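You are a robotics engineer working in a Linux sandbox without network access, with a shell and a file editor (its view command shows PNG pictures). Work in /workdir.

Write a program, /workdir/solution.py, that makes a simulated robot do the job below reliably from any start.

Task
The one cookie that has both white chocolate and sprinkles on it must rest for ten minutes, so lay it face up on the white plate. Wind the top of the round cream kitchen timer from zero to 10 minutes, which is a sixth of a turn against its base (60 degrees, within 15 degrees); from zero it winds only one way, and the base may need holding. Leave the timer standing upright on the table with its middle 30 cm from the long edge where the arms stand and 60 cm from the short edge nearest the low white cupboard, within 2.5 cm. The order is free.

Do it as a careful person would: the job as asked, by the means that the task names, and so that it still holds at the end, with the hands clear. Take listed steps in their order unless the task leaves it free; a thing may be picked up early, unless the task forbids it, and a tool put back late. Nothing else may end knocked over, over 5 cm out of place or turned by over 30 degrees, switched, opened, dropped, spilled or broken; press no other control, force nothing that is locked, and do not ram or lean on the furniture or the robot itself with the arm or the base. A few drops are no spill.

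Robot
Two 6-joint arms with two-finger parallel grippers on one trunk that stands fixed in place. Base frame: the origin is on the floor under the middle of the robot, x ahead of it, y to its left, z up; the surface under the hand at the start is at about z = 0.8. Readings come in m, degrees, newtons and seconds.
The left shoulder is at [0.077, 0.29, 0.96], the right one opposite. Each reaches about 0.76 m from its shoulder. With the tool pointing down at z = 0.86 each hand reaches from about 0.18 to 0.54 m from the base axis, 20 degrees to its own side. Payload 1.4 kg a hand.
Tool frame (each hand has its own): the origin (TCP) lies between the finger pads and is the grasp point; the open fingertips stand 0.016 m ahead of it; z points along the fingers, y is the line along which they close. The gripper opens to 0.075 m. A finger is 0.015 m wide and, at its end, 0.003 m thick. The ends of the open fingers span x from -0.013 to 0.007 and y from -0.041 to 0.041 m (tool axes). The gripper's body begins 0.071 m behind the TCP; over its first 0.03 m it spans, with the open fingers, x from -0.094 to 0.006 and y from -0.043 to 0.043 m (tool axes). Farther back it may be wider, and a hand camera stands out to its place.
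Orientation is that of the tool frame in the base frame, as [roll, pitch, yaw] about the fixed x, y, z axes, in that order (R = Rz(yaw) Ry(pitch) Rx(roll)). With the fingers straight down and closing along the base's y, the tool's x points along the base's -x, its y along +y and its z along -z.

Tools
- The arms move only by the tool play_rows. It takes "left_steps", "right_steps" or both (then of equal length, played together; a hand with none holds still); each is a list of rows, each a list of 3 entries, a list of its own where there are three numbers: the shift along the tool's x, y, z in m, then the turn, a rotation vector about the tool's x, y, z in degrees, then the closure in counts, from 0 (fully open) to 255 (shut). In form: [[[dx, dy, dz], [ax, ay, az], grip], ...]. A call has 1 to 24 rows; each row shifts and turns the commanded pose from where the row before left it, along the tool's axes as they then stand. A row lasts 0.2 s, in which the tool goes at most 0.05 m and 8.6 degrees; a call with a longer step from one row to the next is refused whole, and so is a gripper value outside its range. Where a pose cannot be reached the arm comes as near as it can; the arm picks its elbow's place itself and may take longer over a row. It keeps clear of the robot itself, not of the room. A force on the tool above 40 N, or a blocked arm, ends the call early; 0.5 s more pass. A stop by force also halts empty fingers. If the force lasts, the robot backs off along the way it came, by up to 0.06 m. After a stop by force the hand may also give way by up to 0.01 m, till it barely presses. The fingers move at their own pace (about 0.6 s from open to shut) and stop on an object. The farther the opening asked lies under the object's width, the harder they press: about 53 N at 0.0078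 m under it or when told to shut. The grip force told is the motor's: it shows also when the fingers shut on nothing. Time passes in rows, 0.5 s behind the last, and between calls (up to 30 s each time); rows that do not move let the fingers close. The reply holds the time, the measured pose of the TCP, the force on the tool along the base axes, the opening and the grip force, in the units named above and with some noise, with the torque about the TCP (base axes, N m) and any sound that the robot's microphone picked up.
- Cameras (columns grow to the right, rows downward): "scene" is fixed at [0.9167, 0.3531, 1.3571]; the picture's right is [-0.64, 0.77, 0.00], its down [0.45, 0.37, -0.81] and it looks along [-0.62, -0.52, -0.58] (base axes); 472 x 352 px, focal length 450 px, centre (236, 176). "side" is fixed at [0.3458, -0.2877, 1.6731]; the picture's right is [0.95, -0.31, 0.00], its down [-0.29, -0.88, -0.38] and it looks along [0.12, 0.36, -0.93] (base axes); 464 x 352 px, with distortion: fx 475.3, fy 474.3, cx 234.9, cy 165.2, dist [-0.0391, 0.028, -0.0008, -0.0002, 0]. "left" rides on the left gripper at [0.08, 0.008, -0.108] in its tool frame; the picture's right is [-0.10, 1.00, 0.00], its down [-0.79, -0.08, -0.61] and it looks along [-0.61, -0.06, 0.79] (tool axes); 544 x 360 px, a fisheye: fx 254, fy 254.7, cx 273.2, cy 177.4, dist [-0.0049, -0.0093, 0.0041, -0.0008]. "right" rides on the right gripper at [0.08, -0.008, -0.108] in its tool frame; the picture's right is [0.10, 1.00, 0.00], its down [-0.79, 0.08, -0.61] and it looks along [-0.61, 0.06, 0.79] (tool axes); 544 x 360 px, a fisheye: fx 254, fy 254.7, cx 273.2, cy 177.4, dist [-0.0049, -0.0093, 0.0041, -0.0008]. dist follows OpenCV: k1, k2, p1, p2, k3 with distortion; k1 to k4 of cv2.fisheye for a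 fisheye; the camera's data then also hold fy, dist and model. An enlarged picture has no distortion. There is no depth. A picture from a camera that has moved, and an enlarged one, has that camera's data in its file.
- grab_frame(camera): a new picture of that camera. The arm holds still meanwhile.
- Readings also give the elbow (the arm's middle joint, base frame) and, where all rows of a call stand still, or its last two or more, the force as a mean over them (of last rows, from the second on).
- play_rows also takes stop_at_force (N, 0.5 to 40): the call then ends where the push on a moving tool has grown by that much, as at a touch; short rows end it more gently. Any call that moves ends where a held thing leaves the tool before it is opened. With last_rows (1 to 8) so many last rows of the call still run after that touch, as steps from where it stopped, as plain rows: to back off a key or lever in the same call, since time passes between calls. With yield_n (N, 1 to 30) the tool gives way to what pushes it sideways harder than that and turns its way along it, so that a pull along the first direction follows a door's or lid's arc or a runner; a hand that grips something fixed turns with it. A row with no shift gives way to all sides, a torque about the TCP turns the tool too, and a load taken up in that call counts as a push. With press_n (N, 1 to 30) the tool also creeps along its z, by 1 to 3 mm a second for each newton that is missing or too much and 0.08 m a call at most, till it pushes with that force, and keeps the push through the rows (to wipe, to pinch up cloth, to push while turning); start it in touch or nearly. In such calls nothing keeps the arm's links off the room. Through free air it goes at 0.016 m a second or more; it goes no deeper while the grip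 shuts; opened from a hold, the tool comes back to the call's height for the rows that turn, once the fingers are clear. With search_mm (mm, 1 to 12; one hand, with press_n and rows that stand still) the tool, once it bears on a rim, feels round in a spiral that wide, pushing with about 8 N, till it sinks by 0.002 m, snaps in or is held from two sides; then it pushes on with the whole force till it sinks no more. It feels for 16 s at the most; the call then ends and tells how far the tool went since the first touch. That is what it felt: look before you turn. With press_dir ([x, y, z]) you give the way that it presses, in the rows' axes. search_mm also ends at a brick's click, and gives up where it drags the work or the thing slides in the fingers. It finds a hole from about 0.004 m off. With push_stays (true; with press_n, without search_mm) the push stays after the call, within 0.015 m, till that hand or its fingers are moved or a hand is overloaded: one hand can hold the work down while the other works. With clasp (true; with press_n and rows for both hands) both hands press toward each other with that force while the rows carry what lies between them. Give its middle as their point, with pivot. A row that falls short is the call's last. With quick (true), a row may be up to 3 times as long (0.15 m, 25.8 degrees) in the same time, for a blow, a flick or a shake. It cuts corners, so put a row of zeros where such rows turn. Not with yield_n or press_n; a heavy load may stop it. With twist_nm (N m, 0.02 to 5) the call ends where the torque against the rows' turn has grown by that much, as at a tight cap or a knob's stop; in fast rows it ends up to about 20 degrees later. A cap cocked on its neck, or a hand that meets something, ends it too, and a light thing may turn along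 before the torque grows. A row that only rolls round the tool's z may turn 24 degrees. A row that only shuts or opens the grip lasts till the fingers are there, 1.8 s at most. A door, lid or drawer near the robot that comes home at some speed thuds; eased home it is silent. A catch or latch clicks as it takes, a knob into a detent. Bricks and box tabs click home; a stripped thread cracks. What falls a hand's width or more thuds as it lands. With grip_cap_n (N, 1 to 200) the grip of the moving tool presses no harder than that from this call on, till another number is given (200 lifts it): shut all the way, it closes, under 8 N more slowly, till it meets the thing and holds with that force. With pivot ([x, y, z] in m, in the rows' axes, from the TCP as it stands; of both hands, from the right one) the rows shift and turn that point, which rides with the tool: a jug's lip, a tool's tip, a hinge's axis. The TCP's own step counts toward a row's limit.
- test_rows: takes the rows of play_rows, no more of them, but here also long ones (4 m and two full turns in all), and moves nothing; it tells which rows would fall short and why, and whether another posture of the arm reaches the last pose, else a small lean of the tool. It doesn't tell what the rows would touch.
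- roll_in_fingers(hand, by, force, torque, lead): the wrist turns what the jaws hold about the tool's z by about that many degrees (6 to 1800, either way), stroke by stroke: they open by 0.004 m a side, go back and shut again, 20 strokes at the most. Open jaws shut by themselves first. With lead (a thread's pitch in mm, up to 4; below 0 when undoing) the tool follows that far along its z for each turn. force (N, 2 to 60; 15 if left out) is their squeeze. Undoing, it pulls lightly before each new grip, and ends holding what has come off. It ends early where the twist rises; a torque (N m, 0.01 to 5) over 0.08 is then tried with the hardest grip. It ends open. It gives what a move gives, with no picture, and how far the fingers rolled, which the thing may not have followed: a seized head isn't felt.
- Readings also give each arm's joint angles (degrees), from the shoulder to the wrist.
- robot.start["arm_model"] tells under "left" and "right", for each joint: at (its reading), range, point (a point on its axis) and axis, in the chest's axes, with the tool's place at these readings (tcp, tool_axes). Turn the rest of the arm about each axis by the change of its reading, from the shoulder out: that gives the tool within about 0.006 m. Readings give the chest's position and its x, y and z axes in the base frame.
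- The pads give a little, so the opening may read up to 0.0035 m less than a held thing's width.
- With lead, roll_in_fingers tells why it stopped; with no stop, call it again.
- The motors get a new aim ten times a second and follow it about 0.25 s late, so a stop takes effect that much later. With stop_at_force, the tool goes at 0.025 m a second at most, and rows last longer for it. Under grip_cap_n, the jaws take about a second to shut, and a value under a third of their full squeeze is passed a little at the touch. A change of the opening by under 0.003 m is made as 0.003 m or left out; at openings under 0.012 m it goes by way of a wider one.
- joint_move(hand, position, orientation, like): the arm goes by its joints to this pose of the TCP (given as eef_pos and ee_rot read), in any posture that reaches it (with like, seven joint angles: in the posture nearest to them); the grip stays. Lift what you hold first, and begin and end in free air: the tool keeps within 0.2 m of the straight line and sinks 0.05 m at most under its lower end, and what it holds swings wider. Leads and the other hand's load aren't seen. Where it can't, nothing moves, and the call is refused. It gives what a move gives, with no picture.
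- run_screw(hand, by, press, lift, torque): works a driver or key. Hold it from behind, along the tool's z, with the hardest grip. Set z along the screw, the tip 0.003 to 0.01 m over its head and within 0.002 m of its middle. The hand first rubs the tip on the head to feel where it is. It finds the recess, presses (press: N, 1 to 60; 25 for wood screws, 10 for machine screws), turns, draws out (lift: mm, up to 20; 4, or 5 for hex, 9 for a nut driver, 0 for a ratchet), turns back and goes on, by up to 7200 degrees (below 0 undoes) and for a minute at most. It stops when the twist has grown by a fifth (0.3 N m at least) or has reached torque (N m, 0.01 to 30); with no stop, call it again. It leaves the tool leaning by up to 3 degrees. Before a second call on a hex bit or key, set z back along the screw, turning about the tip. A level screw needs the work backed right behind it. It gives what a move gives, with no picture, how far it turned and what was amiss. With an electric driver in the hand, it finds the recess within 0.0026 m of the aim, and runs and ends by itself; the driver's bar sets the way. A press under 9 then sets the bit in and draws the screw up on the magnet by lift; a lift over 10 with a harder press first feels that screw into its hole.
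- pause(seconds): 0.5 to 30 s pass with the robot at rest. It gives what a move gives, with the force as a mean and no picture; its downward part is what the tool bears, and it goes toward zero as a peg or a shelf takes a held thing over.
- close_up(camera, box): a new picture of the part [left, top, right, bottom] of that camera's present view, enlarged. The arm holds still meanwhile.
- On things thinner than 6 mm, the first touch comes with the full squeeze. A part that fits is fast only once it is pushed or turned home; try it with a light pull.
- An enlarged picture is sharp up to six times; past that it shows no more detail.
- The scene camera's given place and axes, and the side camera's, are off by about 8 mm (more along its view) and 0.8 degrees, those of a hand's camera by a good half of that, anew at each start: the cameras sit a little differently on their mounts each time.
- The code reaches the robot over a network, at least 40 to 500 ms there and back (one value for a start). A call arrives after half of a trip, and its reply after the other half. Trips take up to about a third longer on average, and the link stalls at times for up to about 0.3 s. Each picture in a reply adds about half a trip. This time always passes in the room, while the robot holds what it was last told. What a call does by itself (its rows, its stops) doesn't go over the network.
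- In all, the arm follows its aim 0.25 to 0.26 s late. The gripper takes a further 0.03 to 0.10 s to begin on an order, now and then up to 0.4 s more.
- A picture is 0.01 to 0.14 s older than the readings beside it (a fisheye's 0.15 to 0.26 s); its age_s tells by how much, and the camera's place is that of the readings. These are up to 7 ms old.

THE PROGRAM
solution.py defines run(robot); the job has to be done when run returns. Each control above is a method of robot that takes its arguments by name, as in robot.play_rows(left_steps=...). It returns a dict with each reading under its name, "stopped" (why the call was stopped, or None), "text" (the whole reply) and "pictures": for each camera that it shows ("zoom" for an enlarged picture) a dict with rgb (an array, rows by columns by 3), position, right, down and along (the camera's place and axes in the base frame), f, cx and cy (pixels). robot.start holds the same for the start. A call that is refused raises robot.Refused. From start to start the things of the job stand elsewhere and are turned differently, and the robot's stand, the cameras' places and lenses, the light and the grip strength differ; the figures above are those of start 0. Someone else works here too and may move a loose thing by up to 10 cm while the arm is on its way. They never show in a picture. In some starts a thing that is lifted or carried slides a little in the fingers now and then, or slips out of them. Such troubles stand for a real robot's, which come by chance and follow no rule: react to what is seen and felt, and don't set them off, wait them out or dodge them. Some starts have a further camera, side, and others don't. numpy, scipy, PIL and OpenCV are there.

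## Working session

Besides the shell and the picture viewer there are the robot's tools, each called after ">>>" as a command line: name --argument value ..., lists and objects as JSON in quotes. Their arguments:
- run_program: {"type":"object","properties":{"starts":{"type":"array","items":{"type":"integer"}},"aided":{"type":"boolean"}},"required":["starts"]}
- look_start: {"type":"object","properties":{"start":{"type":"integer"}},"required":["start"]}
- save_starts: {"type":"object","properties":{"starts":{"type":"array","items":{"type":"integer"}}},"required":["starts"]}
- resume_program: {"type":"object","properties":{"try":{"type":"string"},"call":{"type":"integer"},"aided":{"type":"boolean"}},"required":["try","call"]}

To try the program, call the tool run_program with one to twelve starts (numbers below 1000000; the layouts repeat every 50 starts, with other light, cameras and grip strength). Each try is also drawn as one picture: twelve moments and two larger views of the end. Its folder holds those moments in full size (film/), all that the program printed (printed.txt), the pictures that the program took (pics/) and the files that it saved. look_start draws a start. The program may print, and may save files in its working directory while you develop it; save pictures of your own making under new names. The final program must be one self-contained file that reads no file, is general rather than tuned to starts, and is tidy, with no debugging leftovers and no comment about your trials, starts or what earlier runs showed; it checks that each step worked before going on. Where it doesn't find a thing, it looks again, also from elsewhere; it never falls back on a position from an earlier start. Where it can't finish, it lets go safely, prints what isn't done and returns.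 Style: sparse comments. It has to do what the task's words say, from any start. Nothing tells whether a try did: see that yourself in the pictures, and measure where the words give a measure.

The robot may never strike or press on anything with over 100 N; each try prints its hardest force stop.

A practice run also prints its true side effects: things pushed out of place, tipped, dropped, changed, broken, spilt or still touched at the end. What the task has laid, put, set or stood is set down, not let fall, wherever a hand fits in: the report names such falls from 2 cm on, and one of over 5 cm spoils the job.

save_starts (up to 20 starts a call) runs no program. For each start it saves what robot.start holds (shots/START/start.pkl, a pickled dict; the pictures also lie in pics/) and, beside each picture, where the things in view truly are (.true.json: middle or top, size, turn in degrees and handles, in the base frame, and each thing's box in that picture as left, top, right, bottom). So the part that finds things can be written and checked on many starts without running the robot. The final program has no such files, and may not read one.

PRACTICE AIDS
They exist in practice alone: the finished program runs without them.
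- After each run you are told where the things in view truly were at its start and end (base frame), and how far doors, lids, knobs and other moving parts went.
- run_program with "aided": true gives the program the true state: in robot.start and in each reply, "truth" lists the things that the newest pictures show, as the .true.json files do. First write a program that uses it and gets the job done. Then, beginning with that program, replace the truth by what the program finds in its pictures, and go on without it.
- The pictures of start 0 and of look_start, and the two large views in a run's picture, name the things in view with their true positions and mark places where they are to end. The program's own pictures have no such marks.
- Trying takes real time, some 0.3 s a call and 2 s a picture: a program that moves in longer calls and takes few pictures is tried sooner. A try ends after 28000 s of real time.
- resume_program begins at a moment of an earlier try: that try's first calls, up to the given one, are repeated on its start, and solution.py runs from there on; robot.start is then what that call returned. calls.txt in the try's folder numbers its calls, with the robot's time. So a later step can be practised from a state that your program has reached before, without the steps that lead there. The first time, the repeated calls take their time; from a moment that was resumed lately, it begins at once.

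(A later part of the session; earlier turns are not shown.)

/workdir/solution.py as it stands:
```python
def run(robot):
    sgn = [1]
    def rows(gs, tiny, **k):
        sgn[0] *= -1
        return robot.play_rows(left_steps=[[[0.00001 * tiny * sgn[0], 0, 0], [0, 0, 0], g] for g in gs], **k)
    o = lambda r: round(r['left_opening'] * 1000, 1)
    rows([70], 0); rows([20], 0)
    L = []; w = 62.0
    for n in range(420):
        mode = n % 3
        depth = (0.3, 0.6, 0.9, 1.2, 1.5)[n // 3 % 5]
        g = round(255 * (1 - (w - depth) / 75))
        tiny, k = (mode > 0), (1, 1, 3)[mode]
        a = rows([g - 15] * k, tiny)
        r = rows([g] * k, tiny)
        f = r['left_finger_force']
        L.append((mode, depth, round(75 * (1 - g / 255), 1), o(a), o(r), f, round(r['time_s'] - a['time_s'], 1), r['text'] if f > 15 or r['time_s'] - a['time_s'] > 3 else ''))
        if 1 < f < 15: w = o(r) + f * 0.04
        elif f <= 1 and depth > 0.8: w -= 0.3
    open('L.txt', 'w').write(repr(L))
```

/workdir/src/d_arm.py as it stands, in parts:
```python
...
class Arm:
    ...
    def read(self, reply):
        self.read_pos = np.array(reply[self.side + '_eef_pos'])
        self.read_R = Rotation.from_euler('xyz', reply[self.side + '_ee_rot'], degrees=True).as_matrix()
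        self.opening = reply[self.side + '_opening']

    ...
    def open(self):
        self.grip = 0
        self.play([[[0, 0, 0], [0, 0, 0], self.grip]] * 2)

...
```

```bash
cd /workdir; python - <<'E'
import glob
L=eval(open(sorted(glob.glob('runs/*/L.txt'))[-1]).read())
for m in range(3):
  for d in (0.3, 0.6, 0.9, 1.2, 1.5):
    print(m, d, ' '.join('%.0f'%l[5]+('*' if l[6]>3 else '') for l in L if l[:2]==(m,d)))
for l in L:
    if l[7]: print(l[:7])
print([l[7] for l in L if l[7]][0])
print([l[4] for l in L[::15]])
E
```

```text
0 0.3 0 1 1* 2 2 2 1 2 2 1 2 1 2 2 1* 2 2 1 1 2 2 2 2 1 2 2 1* 1
0 0.6 4 49 2 4 4 4 4 0 4 0* 4 0* 4 3 0 3 4 0 4 0* 1 4 0* 4 4 4 3 4
0 0.9 5 4 5 5 5 5 5 4 4 4 5 4 4 5 4 5 5 4 5 4 4 5 5 5 4 4 4 4
0 1.2 5 6 5 5 5 5 5 5 5 5 5 5 5 5 5 6 5 5 6 6 5 5 5 5 6 6 6 6
0 1.5 8 8 5 6 7 7 20 7 20 20 20 7 20 20 7 6 21 7 7 20 7 21 7 7 7 21 7 21
1 0.3 0* 1 0 0* 1* 1* 1 0 1 1 0* 1 1* 1 0 0* 1* 0 0* 1 0 0* 1 1* 0* 0* 1* 0*
1 0.6 5 1* 4 5 5 5 5 48 5 12 5 12 5 5 12 5 4 12 5 48 48 4 12 5 5 5 4 5
1 0.9 5 5 5 6 6 5 5 5 5 5 5 5 6 5 5 5 5 5 5 5 5 5 5 5 5 5 5 6
1 1.2 5 6 5 5 5 6 6 5 6 5 6 5 5 5 5 5 5 5 5 5 6 5 5 5 5 5 5 5
1 1.5 6 6 10 6 6 6 6 5 6 5 7 5 6 6 6 6 6 6 5 8 6 6 6 6 5 6 6 6
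2 0.3 0 0 0 0* 0 0 0* 1 0* 0 0* 0 0 0* 0* 0 0* 0 0* 1* 0* 0* 0 0 0 0 0* 0*
2 0.6 49 0* 49 48 49 49 49 1* 50 2 49 3 49 49 2 49 50 3 50 1* 1* 49 3 50 50 49 49 49
2 0.9 5 5 5 5 6 4 6 5 6 5 6 5 5 6 5 6 5 5 5 5 6 5 5 5 6 6 5 5
2 1.2 5 5 5 5 6 6 5 6 5 5 5 5 6 5 6 5 5 5 6 5 5 5 5 6 6 6 5 6
2 1.5 5 5 6 7 7 6 6 7 6 7 6 7 10 5 7 7 5 6 7 6 7 5 7 7 7 6 6 6
(1, 0.3, 61.8, 65.9, 62.0, 0.3, 5.6)
(2, 0.6, 61.2, 65.6, 60.7, 49.0, 1.7)
(0, 0.6, 61.5, 66.0, 60.7, 48.7, 2.6)
(1, 0.6, 61.5, 65.8, 61.9, 1.1, 5.6)
(2, 0.6, 61.5, 65.9, 62.0, 0.2, 6.1)
(0, 0.3, 61.5, 65.6, 61.9, 1.3, 5.6)
(2, 0.6, 61.2, 65.8, 60.7, 49.0, 1.2)
(1, 0.3, 61.5, 65.8, 61.9, 0.0, 5.6)
(2, 0.3, 61.5, 65.9, 62.0, 0.4, 6.1)
(2, 0.6, 61.2, 65.6, 60.7, 48.5, 1.2)
(1, 0.3, 61.5, 65.8, 61.9, 0.9, 5.7)
(2, 0.6, 61.2, 65.6, 60.7, 49.2, 1.1)
(1, 0.3, 61.5, 65.8, 61.9, 0.8, 5.7)
(2, 0.6, 61.2, 65.6, 60.7, 48.6, 1.1)
(2, 0.3, 61.5, 65.9, 62.0, 0.3, 6.0)
(2, 0.6, 61.2, 65.6, 60.7, 49.3, 1.1)
(0, 1.5, 60.3, 64.6, 61.0, 19.9, 0.8)
(1, 0.6, 61.5, 66.0, 60.8, 48.1, 2.2)
(2, 0.6, 61.5, 65.8, 61.9, 1.1, 6.1)
(2, 0.3, 61.5, 65.9, 62.0, 0.1, 6.0)
(2, 0.6, 61.2, 65.6, 60.7, 49.5, 1.1)
(0, 1.5, 60.3, 64.6, 61.1, 20.4, 0.9)
(0, 0.6, 61.5, 66.0, 62.0, 0.0, 5.6)
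(0, 1.5, 60.3, 64.6, 61.0, 20.0, 0.8)
(1, 0.3, 61.5, 65.8, 61.9, 0.3, 5.6)
(2, 0.3, 61.5, 65.9, 62.0, 0.3, 6.0)
(2, 0.6, 61.2, 65.6, 60.7, 49.3, 1.0)
(0, 1.5, 60.3, 64.6, 61.0, 20.5, 0.8)
(0, 0.6, 61.5, 66.0, 62.0, 0.1, 5.7)
(1, 0.3, 61.5, 65.8, 61.9, 0.9, 5.6)
(2, 0.6, 61.2, 65.6, 60.7, 49.3, 1.1)
(0, 1.5, 60.3, 64.6, 61.1, 20.5, 0.9)
(2, 0.3, 61.5, 65.9, 62.0, 0.1, 6.0)
(2, 0.6, 61.2, 65.6, 60.7, 49.4, 1.2)
(0, 1.5, 60.3, 64.6, 61.0, 20.4, 0.8)
(0, 0.3, 61.5, 65.6, 61.9, 1.3, 5.6)
(2, 0.3, 61.8, 66.0, 62.0, 0.3, 6.0)
(1, 0.3, 61.5, 65.8, 61.9, 0.0, 5.7)
(2, 0.6, 61.2, 65.6, 60.7, 49.2, 1.2)
(1, 0.3, 61.5, 65.8, 61.9, 0.8, 5.6)
(2, 0.3, 61.5, 65.9, 62.0, 0.1, 6.0)
(2, 0.6, 61.2, 65.6, 60.7, 49.9, 1.2)
(0, 1.5, 60.3, 64.6, 61.1, 20.8, 0.9)
(1, 0.3, 61.5, 65.8, 61.9, 0.1, 5.6)
(2, 0.3, 61.5, 65.9, 62.0, 0.2, 6.1)
(2, 0.6, 61.2, 65.6, 60.7, 49.6, 1.2)
(2, 0.3, 61.5, 65.9, 62.0, 1.1, 6.0)
(0, 0.6, 61.5, 66.0, 62.0, 0.2, 5.6)
(1, 0.6, 61.5, 66.0, 60.8, 47.9, 1.8)
(2, 0.6, 61.5, 65.8, 61.9, 0.8, 6.1)
(0, 1.5, 60.3, 64.6, 61.1, 20.0, 0.8)
(2, 0.3, 61.8, 66.0, 62.0, 0.5, 6.0)
(1, 0.6, 61.5, 66.0, 60.8, 47.6, 1.7)
(2, 0.6, 61.5, 65.8, 61.9, 0.8, 6.0)
(1, 0.3, 61.5, 65.8, 61.9, 0.2, 5.6)
(2, 0.3, 61.5, 65.9, 62.0, 0.3, 6.0)
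(2, 0.6, 61.2, 65.6, 60.8, 48.7, 1.1)
(0, 1.5, 60.3, 64.6, 61.1, 20.7, 0.8)
(0, 0.6, 61.5, 66.0, 62.0, 0.0, 5.6)
(1, 0.3, 61.5, 65.8, 61.9, 0.6, 5.7)
(2, 0.6, 61.2, 65.6, 60.8, 49.8, 1.2)
(1, 0.3, 61.5, 65.8, 61.9, 0.1, 5.7)
(2, 0.6, 61.2, 65.6, 60.8, 49.7, 1.2)
(1, 0.3, 61.5, 65.8, 61.9, 0.1, 5.7)
(2, 0.6, 61.2, 65.6, 60.8, 49.2, 1.1)
(0, 1.5, 60.3, 64.6, 61.1, 20.8, 0.8)
(0, 0.3, 61.5, 65.6, 61.9, 1.0, 5.6)
(1, 0.3, 61.5, 65.9, 62.0, 0.8, 5.6)
(2, 0.3, 61.5, 66.0, 62.0, 0.2, 6.0)
(2, 0.6, 61.2, 65.6, 60.8, 49.3, 1.2)
(1, 0.3, 61.5, 65.8, 61.9, 0.3, 5.6)
(2, 0.3, 61.5, 65.9, 62.0, 0.0, 6.0)
(2, 0.6, 61.2, 65.6, 60.8, 49.3, 1.1)
(0, 1.5, 60.3, 64.6, 61.1, 21.0, 0.8)
time_s: 86.4
left_eef_pos: [0.6971, 0.0323, 0.8564]
left_ee_rot: [179.9, 58.0, 144.8]
left_wrist_force: [0.8, -1.2, 0.0]
left_mean force: [1.27, -0.19, -0.09]
left_wrist_torque: [0.01, -0.01, -0.03]
left_opening: 0.062
left_finger_force: 0.3
left_joint angles: [20.3, 68.1, 0.0, 43.9, 10.9, 77.5, -8.0]
left_elbow: [0.3079, 0.2078, 1.058]
right_eef_pos: [0.2106, -0.3794, 0.974]
right_ee_rot: [180.0, -0.1, 179.1]
right_wrist_force: [1.1, 0.1, -0.3]
right_mean force: [0.97, 0.16, 0.37]
right_wrist_torque: [-0.04, -0.02, -0.02]
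right_opening: 0.075
right_finger_force: 0.1
right_joint angles: [-22.3, -13.5, 0.0, 117.8, 75.8, 90.0, -21.4]
right_elbow: [0.0219, -0.2841, 1.2171]
left joints allow a turn about the tool's z of: [110.0, -120.0]
chest position: [-0.0, 0.0, 0.96]
chest axes: [[1.0, 0.0, 0.0], [0.0, 1.0, 0.0], [0.0, 0.0, 1.0]]
[61.9, 61.9, 61.9, 61.8, 61.8, 61.8, 61.8, 61.9, 61.8, 61.9, 61.8, 61.9, 61.8, 61.8, 61.9, 61.8, 61.8, 61.9, 61.8, 61.8, 61.9, 61.8, 61.9, 61.8, 61.8, 61.8, 61.9, 61.8]
```

```bash
cd /workdir; cat > dev/x2.py <<'E'
import collections, math
def run(robot):
    def rows(gs, d=(0,0,0), **k):
        r = robot.play_rows(**{SIDE + '_steps': [[list(d), [0, 0, 0], g] for g in gs]}, **k)
        if r.get('heard') or r['stopped']: print('HEARD', gs, k, r.get('heard'), r['stopped'], L[-3:]); raise SystemExit
        return r
    o = lambda r: r[SIDE + '_opening'] * 1000
    F = lambda r: r[SIDE + '_finger_force']
    cnt = lambda w: int(255 * (1 - w / 75))
    L = []; H = []
    try:
        for n in range(REPS):
            want = W0 + (n * 0.37) % 1
            while want > W0 - 6:
                wide = o(rows([cnt(want + 4)]))
                aim = wide - round(wide - want)
                g = cnt(aim + 0.1)
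                r = rows([g])
                L.append((round(aim, 1), round(o(r), 1), F(r)))
                if F(r) > 3.2: break
                want = aim - 1
            H.append((F(r), F(rows([g] * 4, (0.00001 * (-1) ** n, 0, 0)))))
        for k in range(4): r = rows([g] * 2, (0.002, 0, -0.006)); print(F(r), o(r), end=' | ')
        for k in range(4): r = rows([g] * 3, (0, (-1) ** k * 0.03, 0)); print(F(r), o(r), end=' | ')
    except SystemExit: pass
    print(len(L), len(H), 'hold', sorted(collections.Counter(round(h[0]) for h in H).items()), sorted(collections.Counter(round(h[1]) for h in H).items()))
    open('L.txt', 'w').write(repr(L))
E
(cat dev/x2.py; echo "SIDE='right'; W0=57.5; REPS=120") > solution.py
```

```text
(no output)
```

>>> resume_program --try "013_start0" --call 104

```text
start 0: the program ran to its end; ended at 171 s after 6 calls; force stops 0; side effects: dipped cookie broken; picture: runs/026_start0/film.png
truly, at the start (base frame, m): sprinkled dipped cookie middle [0.39, -0.184, 0.804], turned -176.0 degrees; side plate middle [0.529, -0.103, 0.81], turned -87.0 degrees; dial middle [0.641, 0.067, 0.848], turned to 0.0 degrees (shut 0.0, open 355.0); kitchen timer middle [0.641, 0.067, 0.817], turned 165.0 degrees; pine work table top [0.77, 0.3, 0.8], turned -90.0 degrees; bent silver twist tie middle [0.427, -0.337, 0.801]; gold twist tie middle [0.58, -0.286, 0.801]; pink twist tie middle [0.58, -0.307, 0.801]; small steel spoon middle [0.656, 0.174, 0.805], turned -102.0 degrees; small glass bowl of sprinkles middle [0.613, 0.327, 0.815], turned -90.0 degrees; cream gift card middle [0.58, -0.375, 0.8], turned -4.0 degrees; near right dipped cookie middle [0.665, 0.26, 0.804], turned -90.0 degrees; sheet of baking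 paper middle [0.67, 0.294, 0.8], its own corners [[0.527, 0.373, 0.8], [0.528, 0.214, 0.8], [0.813, 0.215, 0.8], [0.812, 0.374, 0.8]], 100% lying open
truly, at the end (base frame, m): sprinkled dipped cookie middle [7.65, -1.701, -59.996], turned -175.0 degrees; side plate middle [0.529, -0.103, 0.81], turned -87.0 degrees; dial middle [0.537, 0.107, 0.848], turned to 0.0 degrees (shut 0.0, open 355.0); kitchen timer middle [0.537, 0.107, 0.817], turned -162.0 degrees; pine work table top [0.77, 0.3, 0.8], turned -90.0 degrees; bent silver twist tie middle [0.427, -0.337, 0.801]; gold twist tie middle [0.58, -0.286, 0.801]; pink twist tie middle [0.58, -0.307, 0.801]; cream gift card middle [0.58, -0.375, 0.8], turned -4.0 degrees; pen middle [0.6, -0.45, 0.805], turned -2.0 degrees; pink gift card middle [0.77, -0.355, 0.8], turned -86.0 degrees; stirring spoon middle [0.525, 0.63, 0.807], turned -82.0 degrees; small glass bowl of sprinkles middle [0.613, 0.327, 0.815], turned -90.0 degrees; gift box middle [0.825, -0.18, 0.816], turned -94.0 degrees; box lid middle [0.825, -0.18, 0.832], turned -94.0 degrees; standing clear gift bag middle [0.805, -0.03, 0.85]
truly, parts that move: dial turns from 0 (shut) to 355 (open) degrees: 0 at the start, 0 to 0 on the way, 0 at the end
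HEARD [65] {} crash None [(57.2, 56.4, 1.1), (56.4, 56.5, 1.0)]
2 0 hold [] []
```

```bash
cd /workdir; sed -i 's/wide = o(rows(\[cnt(want + 4)\]))/wide = o(rows([cnt(want + 4)], grip_cap_n=200))/' dev/x2.py; (cat dev/x2.py; echo "SIDE='right'; W0=57.5; REPS=120") > solution.py
```

```text
(no output)
```

>>> resume_program --try "013_start0" --call 104

```text
start 0: the program ran to its end; ended at 458 s after 255 calls; force stops 0; side effects: dipped cookie is still touched; picture: runs/027_start0/film.png
truly, at the start (base frame, m): sprinkled dipped cookie middle [0.39, -0.184, 0.804], turned -176.0 degrees; side plate middle [0.529, -0.103, 0.81], turned -87.0 degrees; dial middle [0.641, 0.067, 0.848], turned to 0.0 degrees (shut 0.0, open 355.0); kitchen timer middle [0.641, 0.067, 0.817], turned 165.0 degrees; pine work table top [0.77, 0.3, 0.8], turned -90.0 degrees; bent silver twist tie middle [0.427, -0.337, 0.801]; gold twist tie middle [0.58, -0.286, 0.801]; pink twist tie middle [0.58, -0.307, 0.801]; small steel spoon middle [0.656, 0.174, 0.805], turned -102.0 degrees; small glass bowl of sprinkles middle [0.613, 0.327, 0.815], turned -90.0 degrees; cream gift card middle [0.58, -0.375, 0.8], turned -4.0 degrees; near right dipped cookie middle [0.665, 0.26, 0.804], turned -90.0 degrees; sheet of baking paper middle [0.67, 0.294, 0.8], its own corners [[0.527, 0.373, 0.8], [0.528, 0.214, 0.8], [0.813, 0.215, 0.8], [0.812, 0.374, 0.8]], 100% lying open
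truly, at the end (base frame, m): sprinkled dipped cookie middle [0.399, -0.183, 0.804], turned -173.0 degrees; side plate middle [0.529, -0.103, 0.81], turned -87.0 degrees; dial middle [0.537, 0.107, 0.848], turned to 0.0 degrees (shut 0.0, open 355.0); kitchen timer middle [0.537, 0.107, 0.817], turned -162.0 degrees; pine work table top [0.77, 0.3, 0.8], turned -90.0 degrees; bent silver twist tie middle [0.427, -0.337, 0.801]; gold twist tie middle [0.58, -0.286, 0.801]; pink twist tie middle [0.58, -0.307, 0.801]; cream gift card middle [0.58, -0.375, 0.8], turned -4.0 degrees; pen middle [0.6, -0.45, 0.805], turned -2.0 degrees; pink gift card middle [0.77, -0.355, 0.8], turned -86.0 degrees; stirring spoon middle [0.525, 0.63, 0.807], turned -82.0 degrees; small glass bowl of sprinkles middle [0.613, 0.327, 0.815], turned -90.0 degrees; gift box middle [0.825, -0.18, 0.816], turned -94.0 degrees; box lid middle [0.825, -0.18, 0.832], turned -94.0 degrees; standing clear gift bag middle [0.805, -0.03, 0.85]
truly, parts that move: dial turns from 0 (shut) to 355 (open) degrees: 0 at the start, 0 to 0 on the way, 0 at the end
HEARD [71] {} None stopped in row 1 (right hand): the held thing left the tool; the commanded pose is now the measured one [(57.0, 57.0, 0.3), (55.9, 55.9, 0.1), (54.8, 55.0, 0.3)]
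114 25 hold [(3, 3), (4, 12), (5, 5), (6, 1), (8, 2), (9, 2)] [(3, 2), (4, 11), (5, 7), (6, 1), (8, 2), (9, 2)]
```

```bash
cd /workdir; python -c "
L=eval(open('runs/027_start0/L.txt').read())
s=''
for l in L:
    s+='%.1f>%.1f:%.1f '%l
    if l[2]>3.2: print(s); s=''
print(s)"; sed -i "s/H.append((F(r), F(rows(\[g\] \* 4, (0.00001 \* (-1) \*\* n, 0, 0)))))/H.append((F(r), F(rows([g] * 4, (0.00001 * (-1) ** n, 0, 0)))))/" dev/x2.py; (cat dev/x2.py; echo "SIDE='left'; W0=63.2; REPS=110") > solution.py
```

```text
57.4>57.6:0.7 56.7>56.8:0.2 55.8>56.2:3.2 55.2>56.0:4.0 
58.0>58.0:0.0 57.0>57.0:0.0 55.9>56.2:1.7 55.2>56.0:4.5 
58.0>58.0:0.0 57.0>56.9:0.1 55.8>56.2:2.3 55.2>56.0:3.9 
57.9>57.8:0.0 56.8>56.8:0.0 55.8>56.2:2.1 55.2>56.0:4.2 
57.9>57.8:0.1 56.8>56.8:0.0 55.8>56.2:2.2 55.2>55.9:4.1 
57.9>57.8:0.1 57.0>57.8:0.1 55.7>56.2:2.3 54.2>55.7:8.6 
57.7>57.7:0.0 56.7>56.6:0.1 55.6>56.2:2.6 54.2>55.7:8.7 
57.6>57.7:0.1 56.6>56.6:0.0 55.6>56.2:2.9 54.2>55.7:8.5 
58.6>58.8:0.6 57.8>57.8:0.2 56.7>56.8:0.0 55.8>56.2:2.4 55.2>55.9:4.3 
57.9>57.8:0.0 56.8>56.8:0.1 55.8>56.2:2.3 55.2>55.9:4.5 
57.9>57.8:0.1 56.8>56.8:0.0 55.6>56.2:2.2 55.0>55.9:5.1 
57.9>57.8:0.1 56.7>56.8:0.1 55.6>56.2:3.0 55.0>55.9:5.0 
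57.8>57.8:0.0 56.8>56.8:0.0 55.8>56.2:1.7 55.2>55.9:4.4 
57.9>57.8:0.0 57.0>57.8:0.0 55.8>56.2:2.1 55.2>55.9:4.5 
57.8>57.8:0.1 56.7>56.6:0.1 55.5>56.2:2.6 55.0>55.9:4.7 
57.9>57.8:0.1 56.8>56.8:0.0 55.8>56.2:1.4 55.2>55.9:4.3 
58.9>58.8:0.2 57.7>57.7:0.1 56.6>56.6:0.0 55.5>56.2:2.8 54.2>55.8:8.4 
57.7>57.7:0.1 56.7>56.8:0.0 55.8>56.2:3.0 55.2>56.0:4.1 
58.0>58.0:0.1 57.0>56.9:0.2 55.9>55.9:0.1 54.9>55.0:0.6 54.0>54.7:3.7 
57.7>57.7:0.1 56.6>56.6:0.0 55.5>55.4:0.0 54.4>54.8:2.0 53.7>54.6:4.9 
57.4>57.5:0.0 56.4>56.4:0.0 55.3>55.3:0.2 54.2>54.8:3.3 
58.6>58.6:0.1 57.4>57.5:0.1 56.5>56.4:0.1 55.4>55.4:0.0 54.2>54.7:2.7 53.7>54.6:5.0 
57.4>57.4:0.0 56.2>56.2:0.1 55.2>55.1:0.1 54.0>54.5:2.4 53.4>54.5:6.0 
58.4>58.3:0.0 57.3>57.2:0.0 56.2>56.2:0.0 55.0>55.0:0.1 53.8>54.2:2.8 53.2>53.9:3.3 
57.9>57.8:0.0 57.0>56.8:0.1 55.8>55.6:0.1 54.6>54.5:0.1 53.5>54.1:3.3 
58.0>58.0:0.3 57.0>57.0:0.3 55.9>55.9:0.1 54.8>55.0:0.3 
```

>>> resume_program --try "013_start0" --call 46

```text
start 0: the program ran to its end; ended at 1979 s after 1638 calls; force stops 0; side effects: none; picture: runs/028_start0/film.png
truly, at the start (base frame, m): sprinkled dipped cookie middle [0.39, -0.184, 0.804], turned -176.0 degrees; side plate middle [0.529, -0.103, 0.81], turned -87.0 degrees; dial middle [0.641, 0.067, 0.848], turned to 0.0 degrees (shut 0.0, open 355.0); kitchen timer middle [0.641, 0.067, 0.817], turned 165.0 degrees; pine work table top [0.77, 0.3, 0.8], turned -90.0 degrees; bent silver twist tie middle [0.427, -0.337, 0.801]; gold twist tie middle [0.58, -0.286, 0.801]; pink twist tie middle [0.58, -0.307, 0.801]; small steel spoon middle [0.656, 0.174, 0.805], turned -102.0 degrees; small glass bowl of sprinkles middle [0.613, 0.327, 0.815], turned -90.0 degrees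; cream gift card middle [0.58, -0.375, 0.8], turned -4.0 degrees; near right dipped cookie middle [0.665, 0.26, 0.804], turned -90.0 degrees; sheet of baking paper middle [0.67, 0.294, 0.8], its own corners [[0.527, 0.373, 0.8], [0.528, 0.214, 0.8], [0.813, 0.215, 0.8], [0.812, 0.374, 0.8]], 100% lying open
truly, at the end (base frame, m): sprinkled dipped cookie middle [0.39, -0.184, 0.804], turned -176.0 degrees; side plate middle [0.529, -0.103, 0.81], turned -87.0 degrees; dial middle [0.69, 0.029, 0.848], turned to -0.0 degrees (shut 0.0, open 355.0); kitchen timer middle [0.69, 0.029, 0.817], turned 169.0 degrees; pine work table top [0.77, 0.3, 0.8], turned -90.0 degrees; small steel spoon middle [0.656, 0.174, 0.805], turned -102.0 degrees; standing clear gift bag middle [0.805, -0.03, 0.85]; near right dipped cookie middle [0.665, 0.26, 0.804], turned -90.0 degrees; far right dipped cookie middle [0.73, 0.251, 0.804], turned -90.0 degrees; sheet of baking paper middle [0.67, 0.294, 0.8], its own corners [[0.527, 0.373, 0.8], [0.528, 0.214, 0.8], [0.813, 0.215, 0.8], [0.812, 0.374, 0.8]], 100% lying open; small glass bowl of sprinkles middle [0.613, 0.327, 0.815], turned -90.0 degrees; bent silver twist tie middle [0.427, -0.337, 0.801]; far left dipped cookie middle [0.735, 0.314, 0.804], turned -90.0 degrees; box lid middle [0.825, -0.18, 0.832], turned -94.0 degrees; gift box middle [0.825, -0.18, 0.816], turned -94.0 degrees; red ink pad middle [0.944, -0.01, 0.807], turned -90.0 degrees
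truly, parts that move: dial turns from 0 (shut) to 355 (open) degrees: 0 at the start, 0 to 0.5 on the way, -0 at the end
0.6 57.5 | 0.1 57.5 | 0.1 57.5 | 0.0 57.5 | 0.1 57.5 | 0.2 57.5 | 0.1 57.5 | 0.1 57.5 | 760 110 hold [(0, 96), (2, 1), (3, 1), (4, 8), (5, 4)] [(0, 95), (1, 2), (4, 12), (5, 1)]
```

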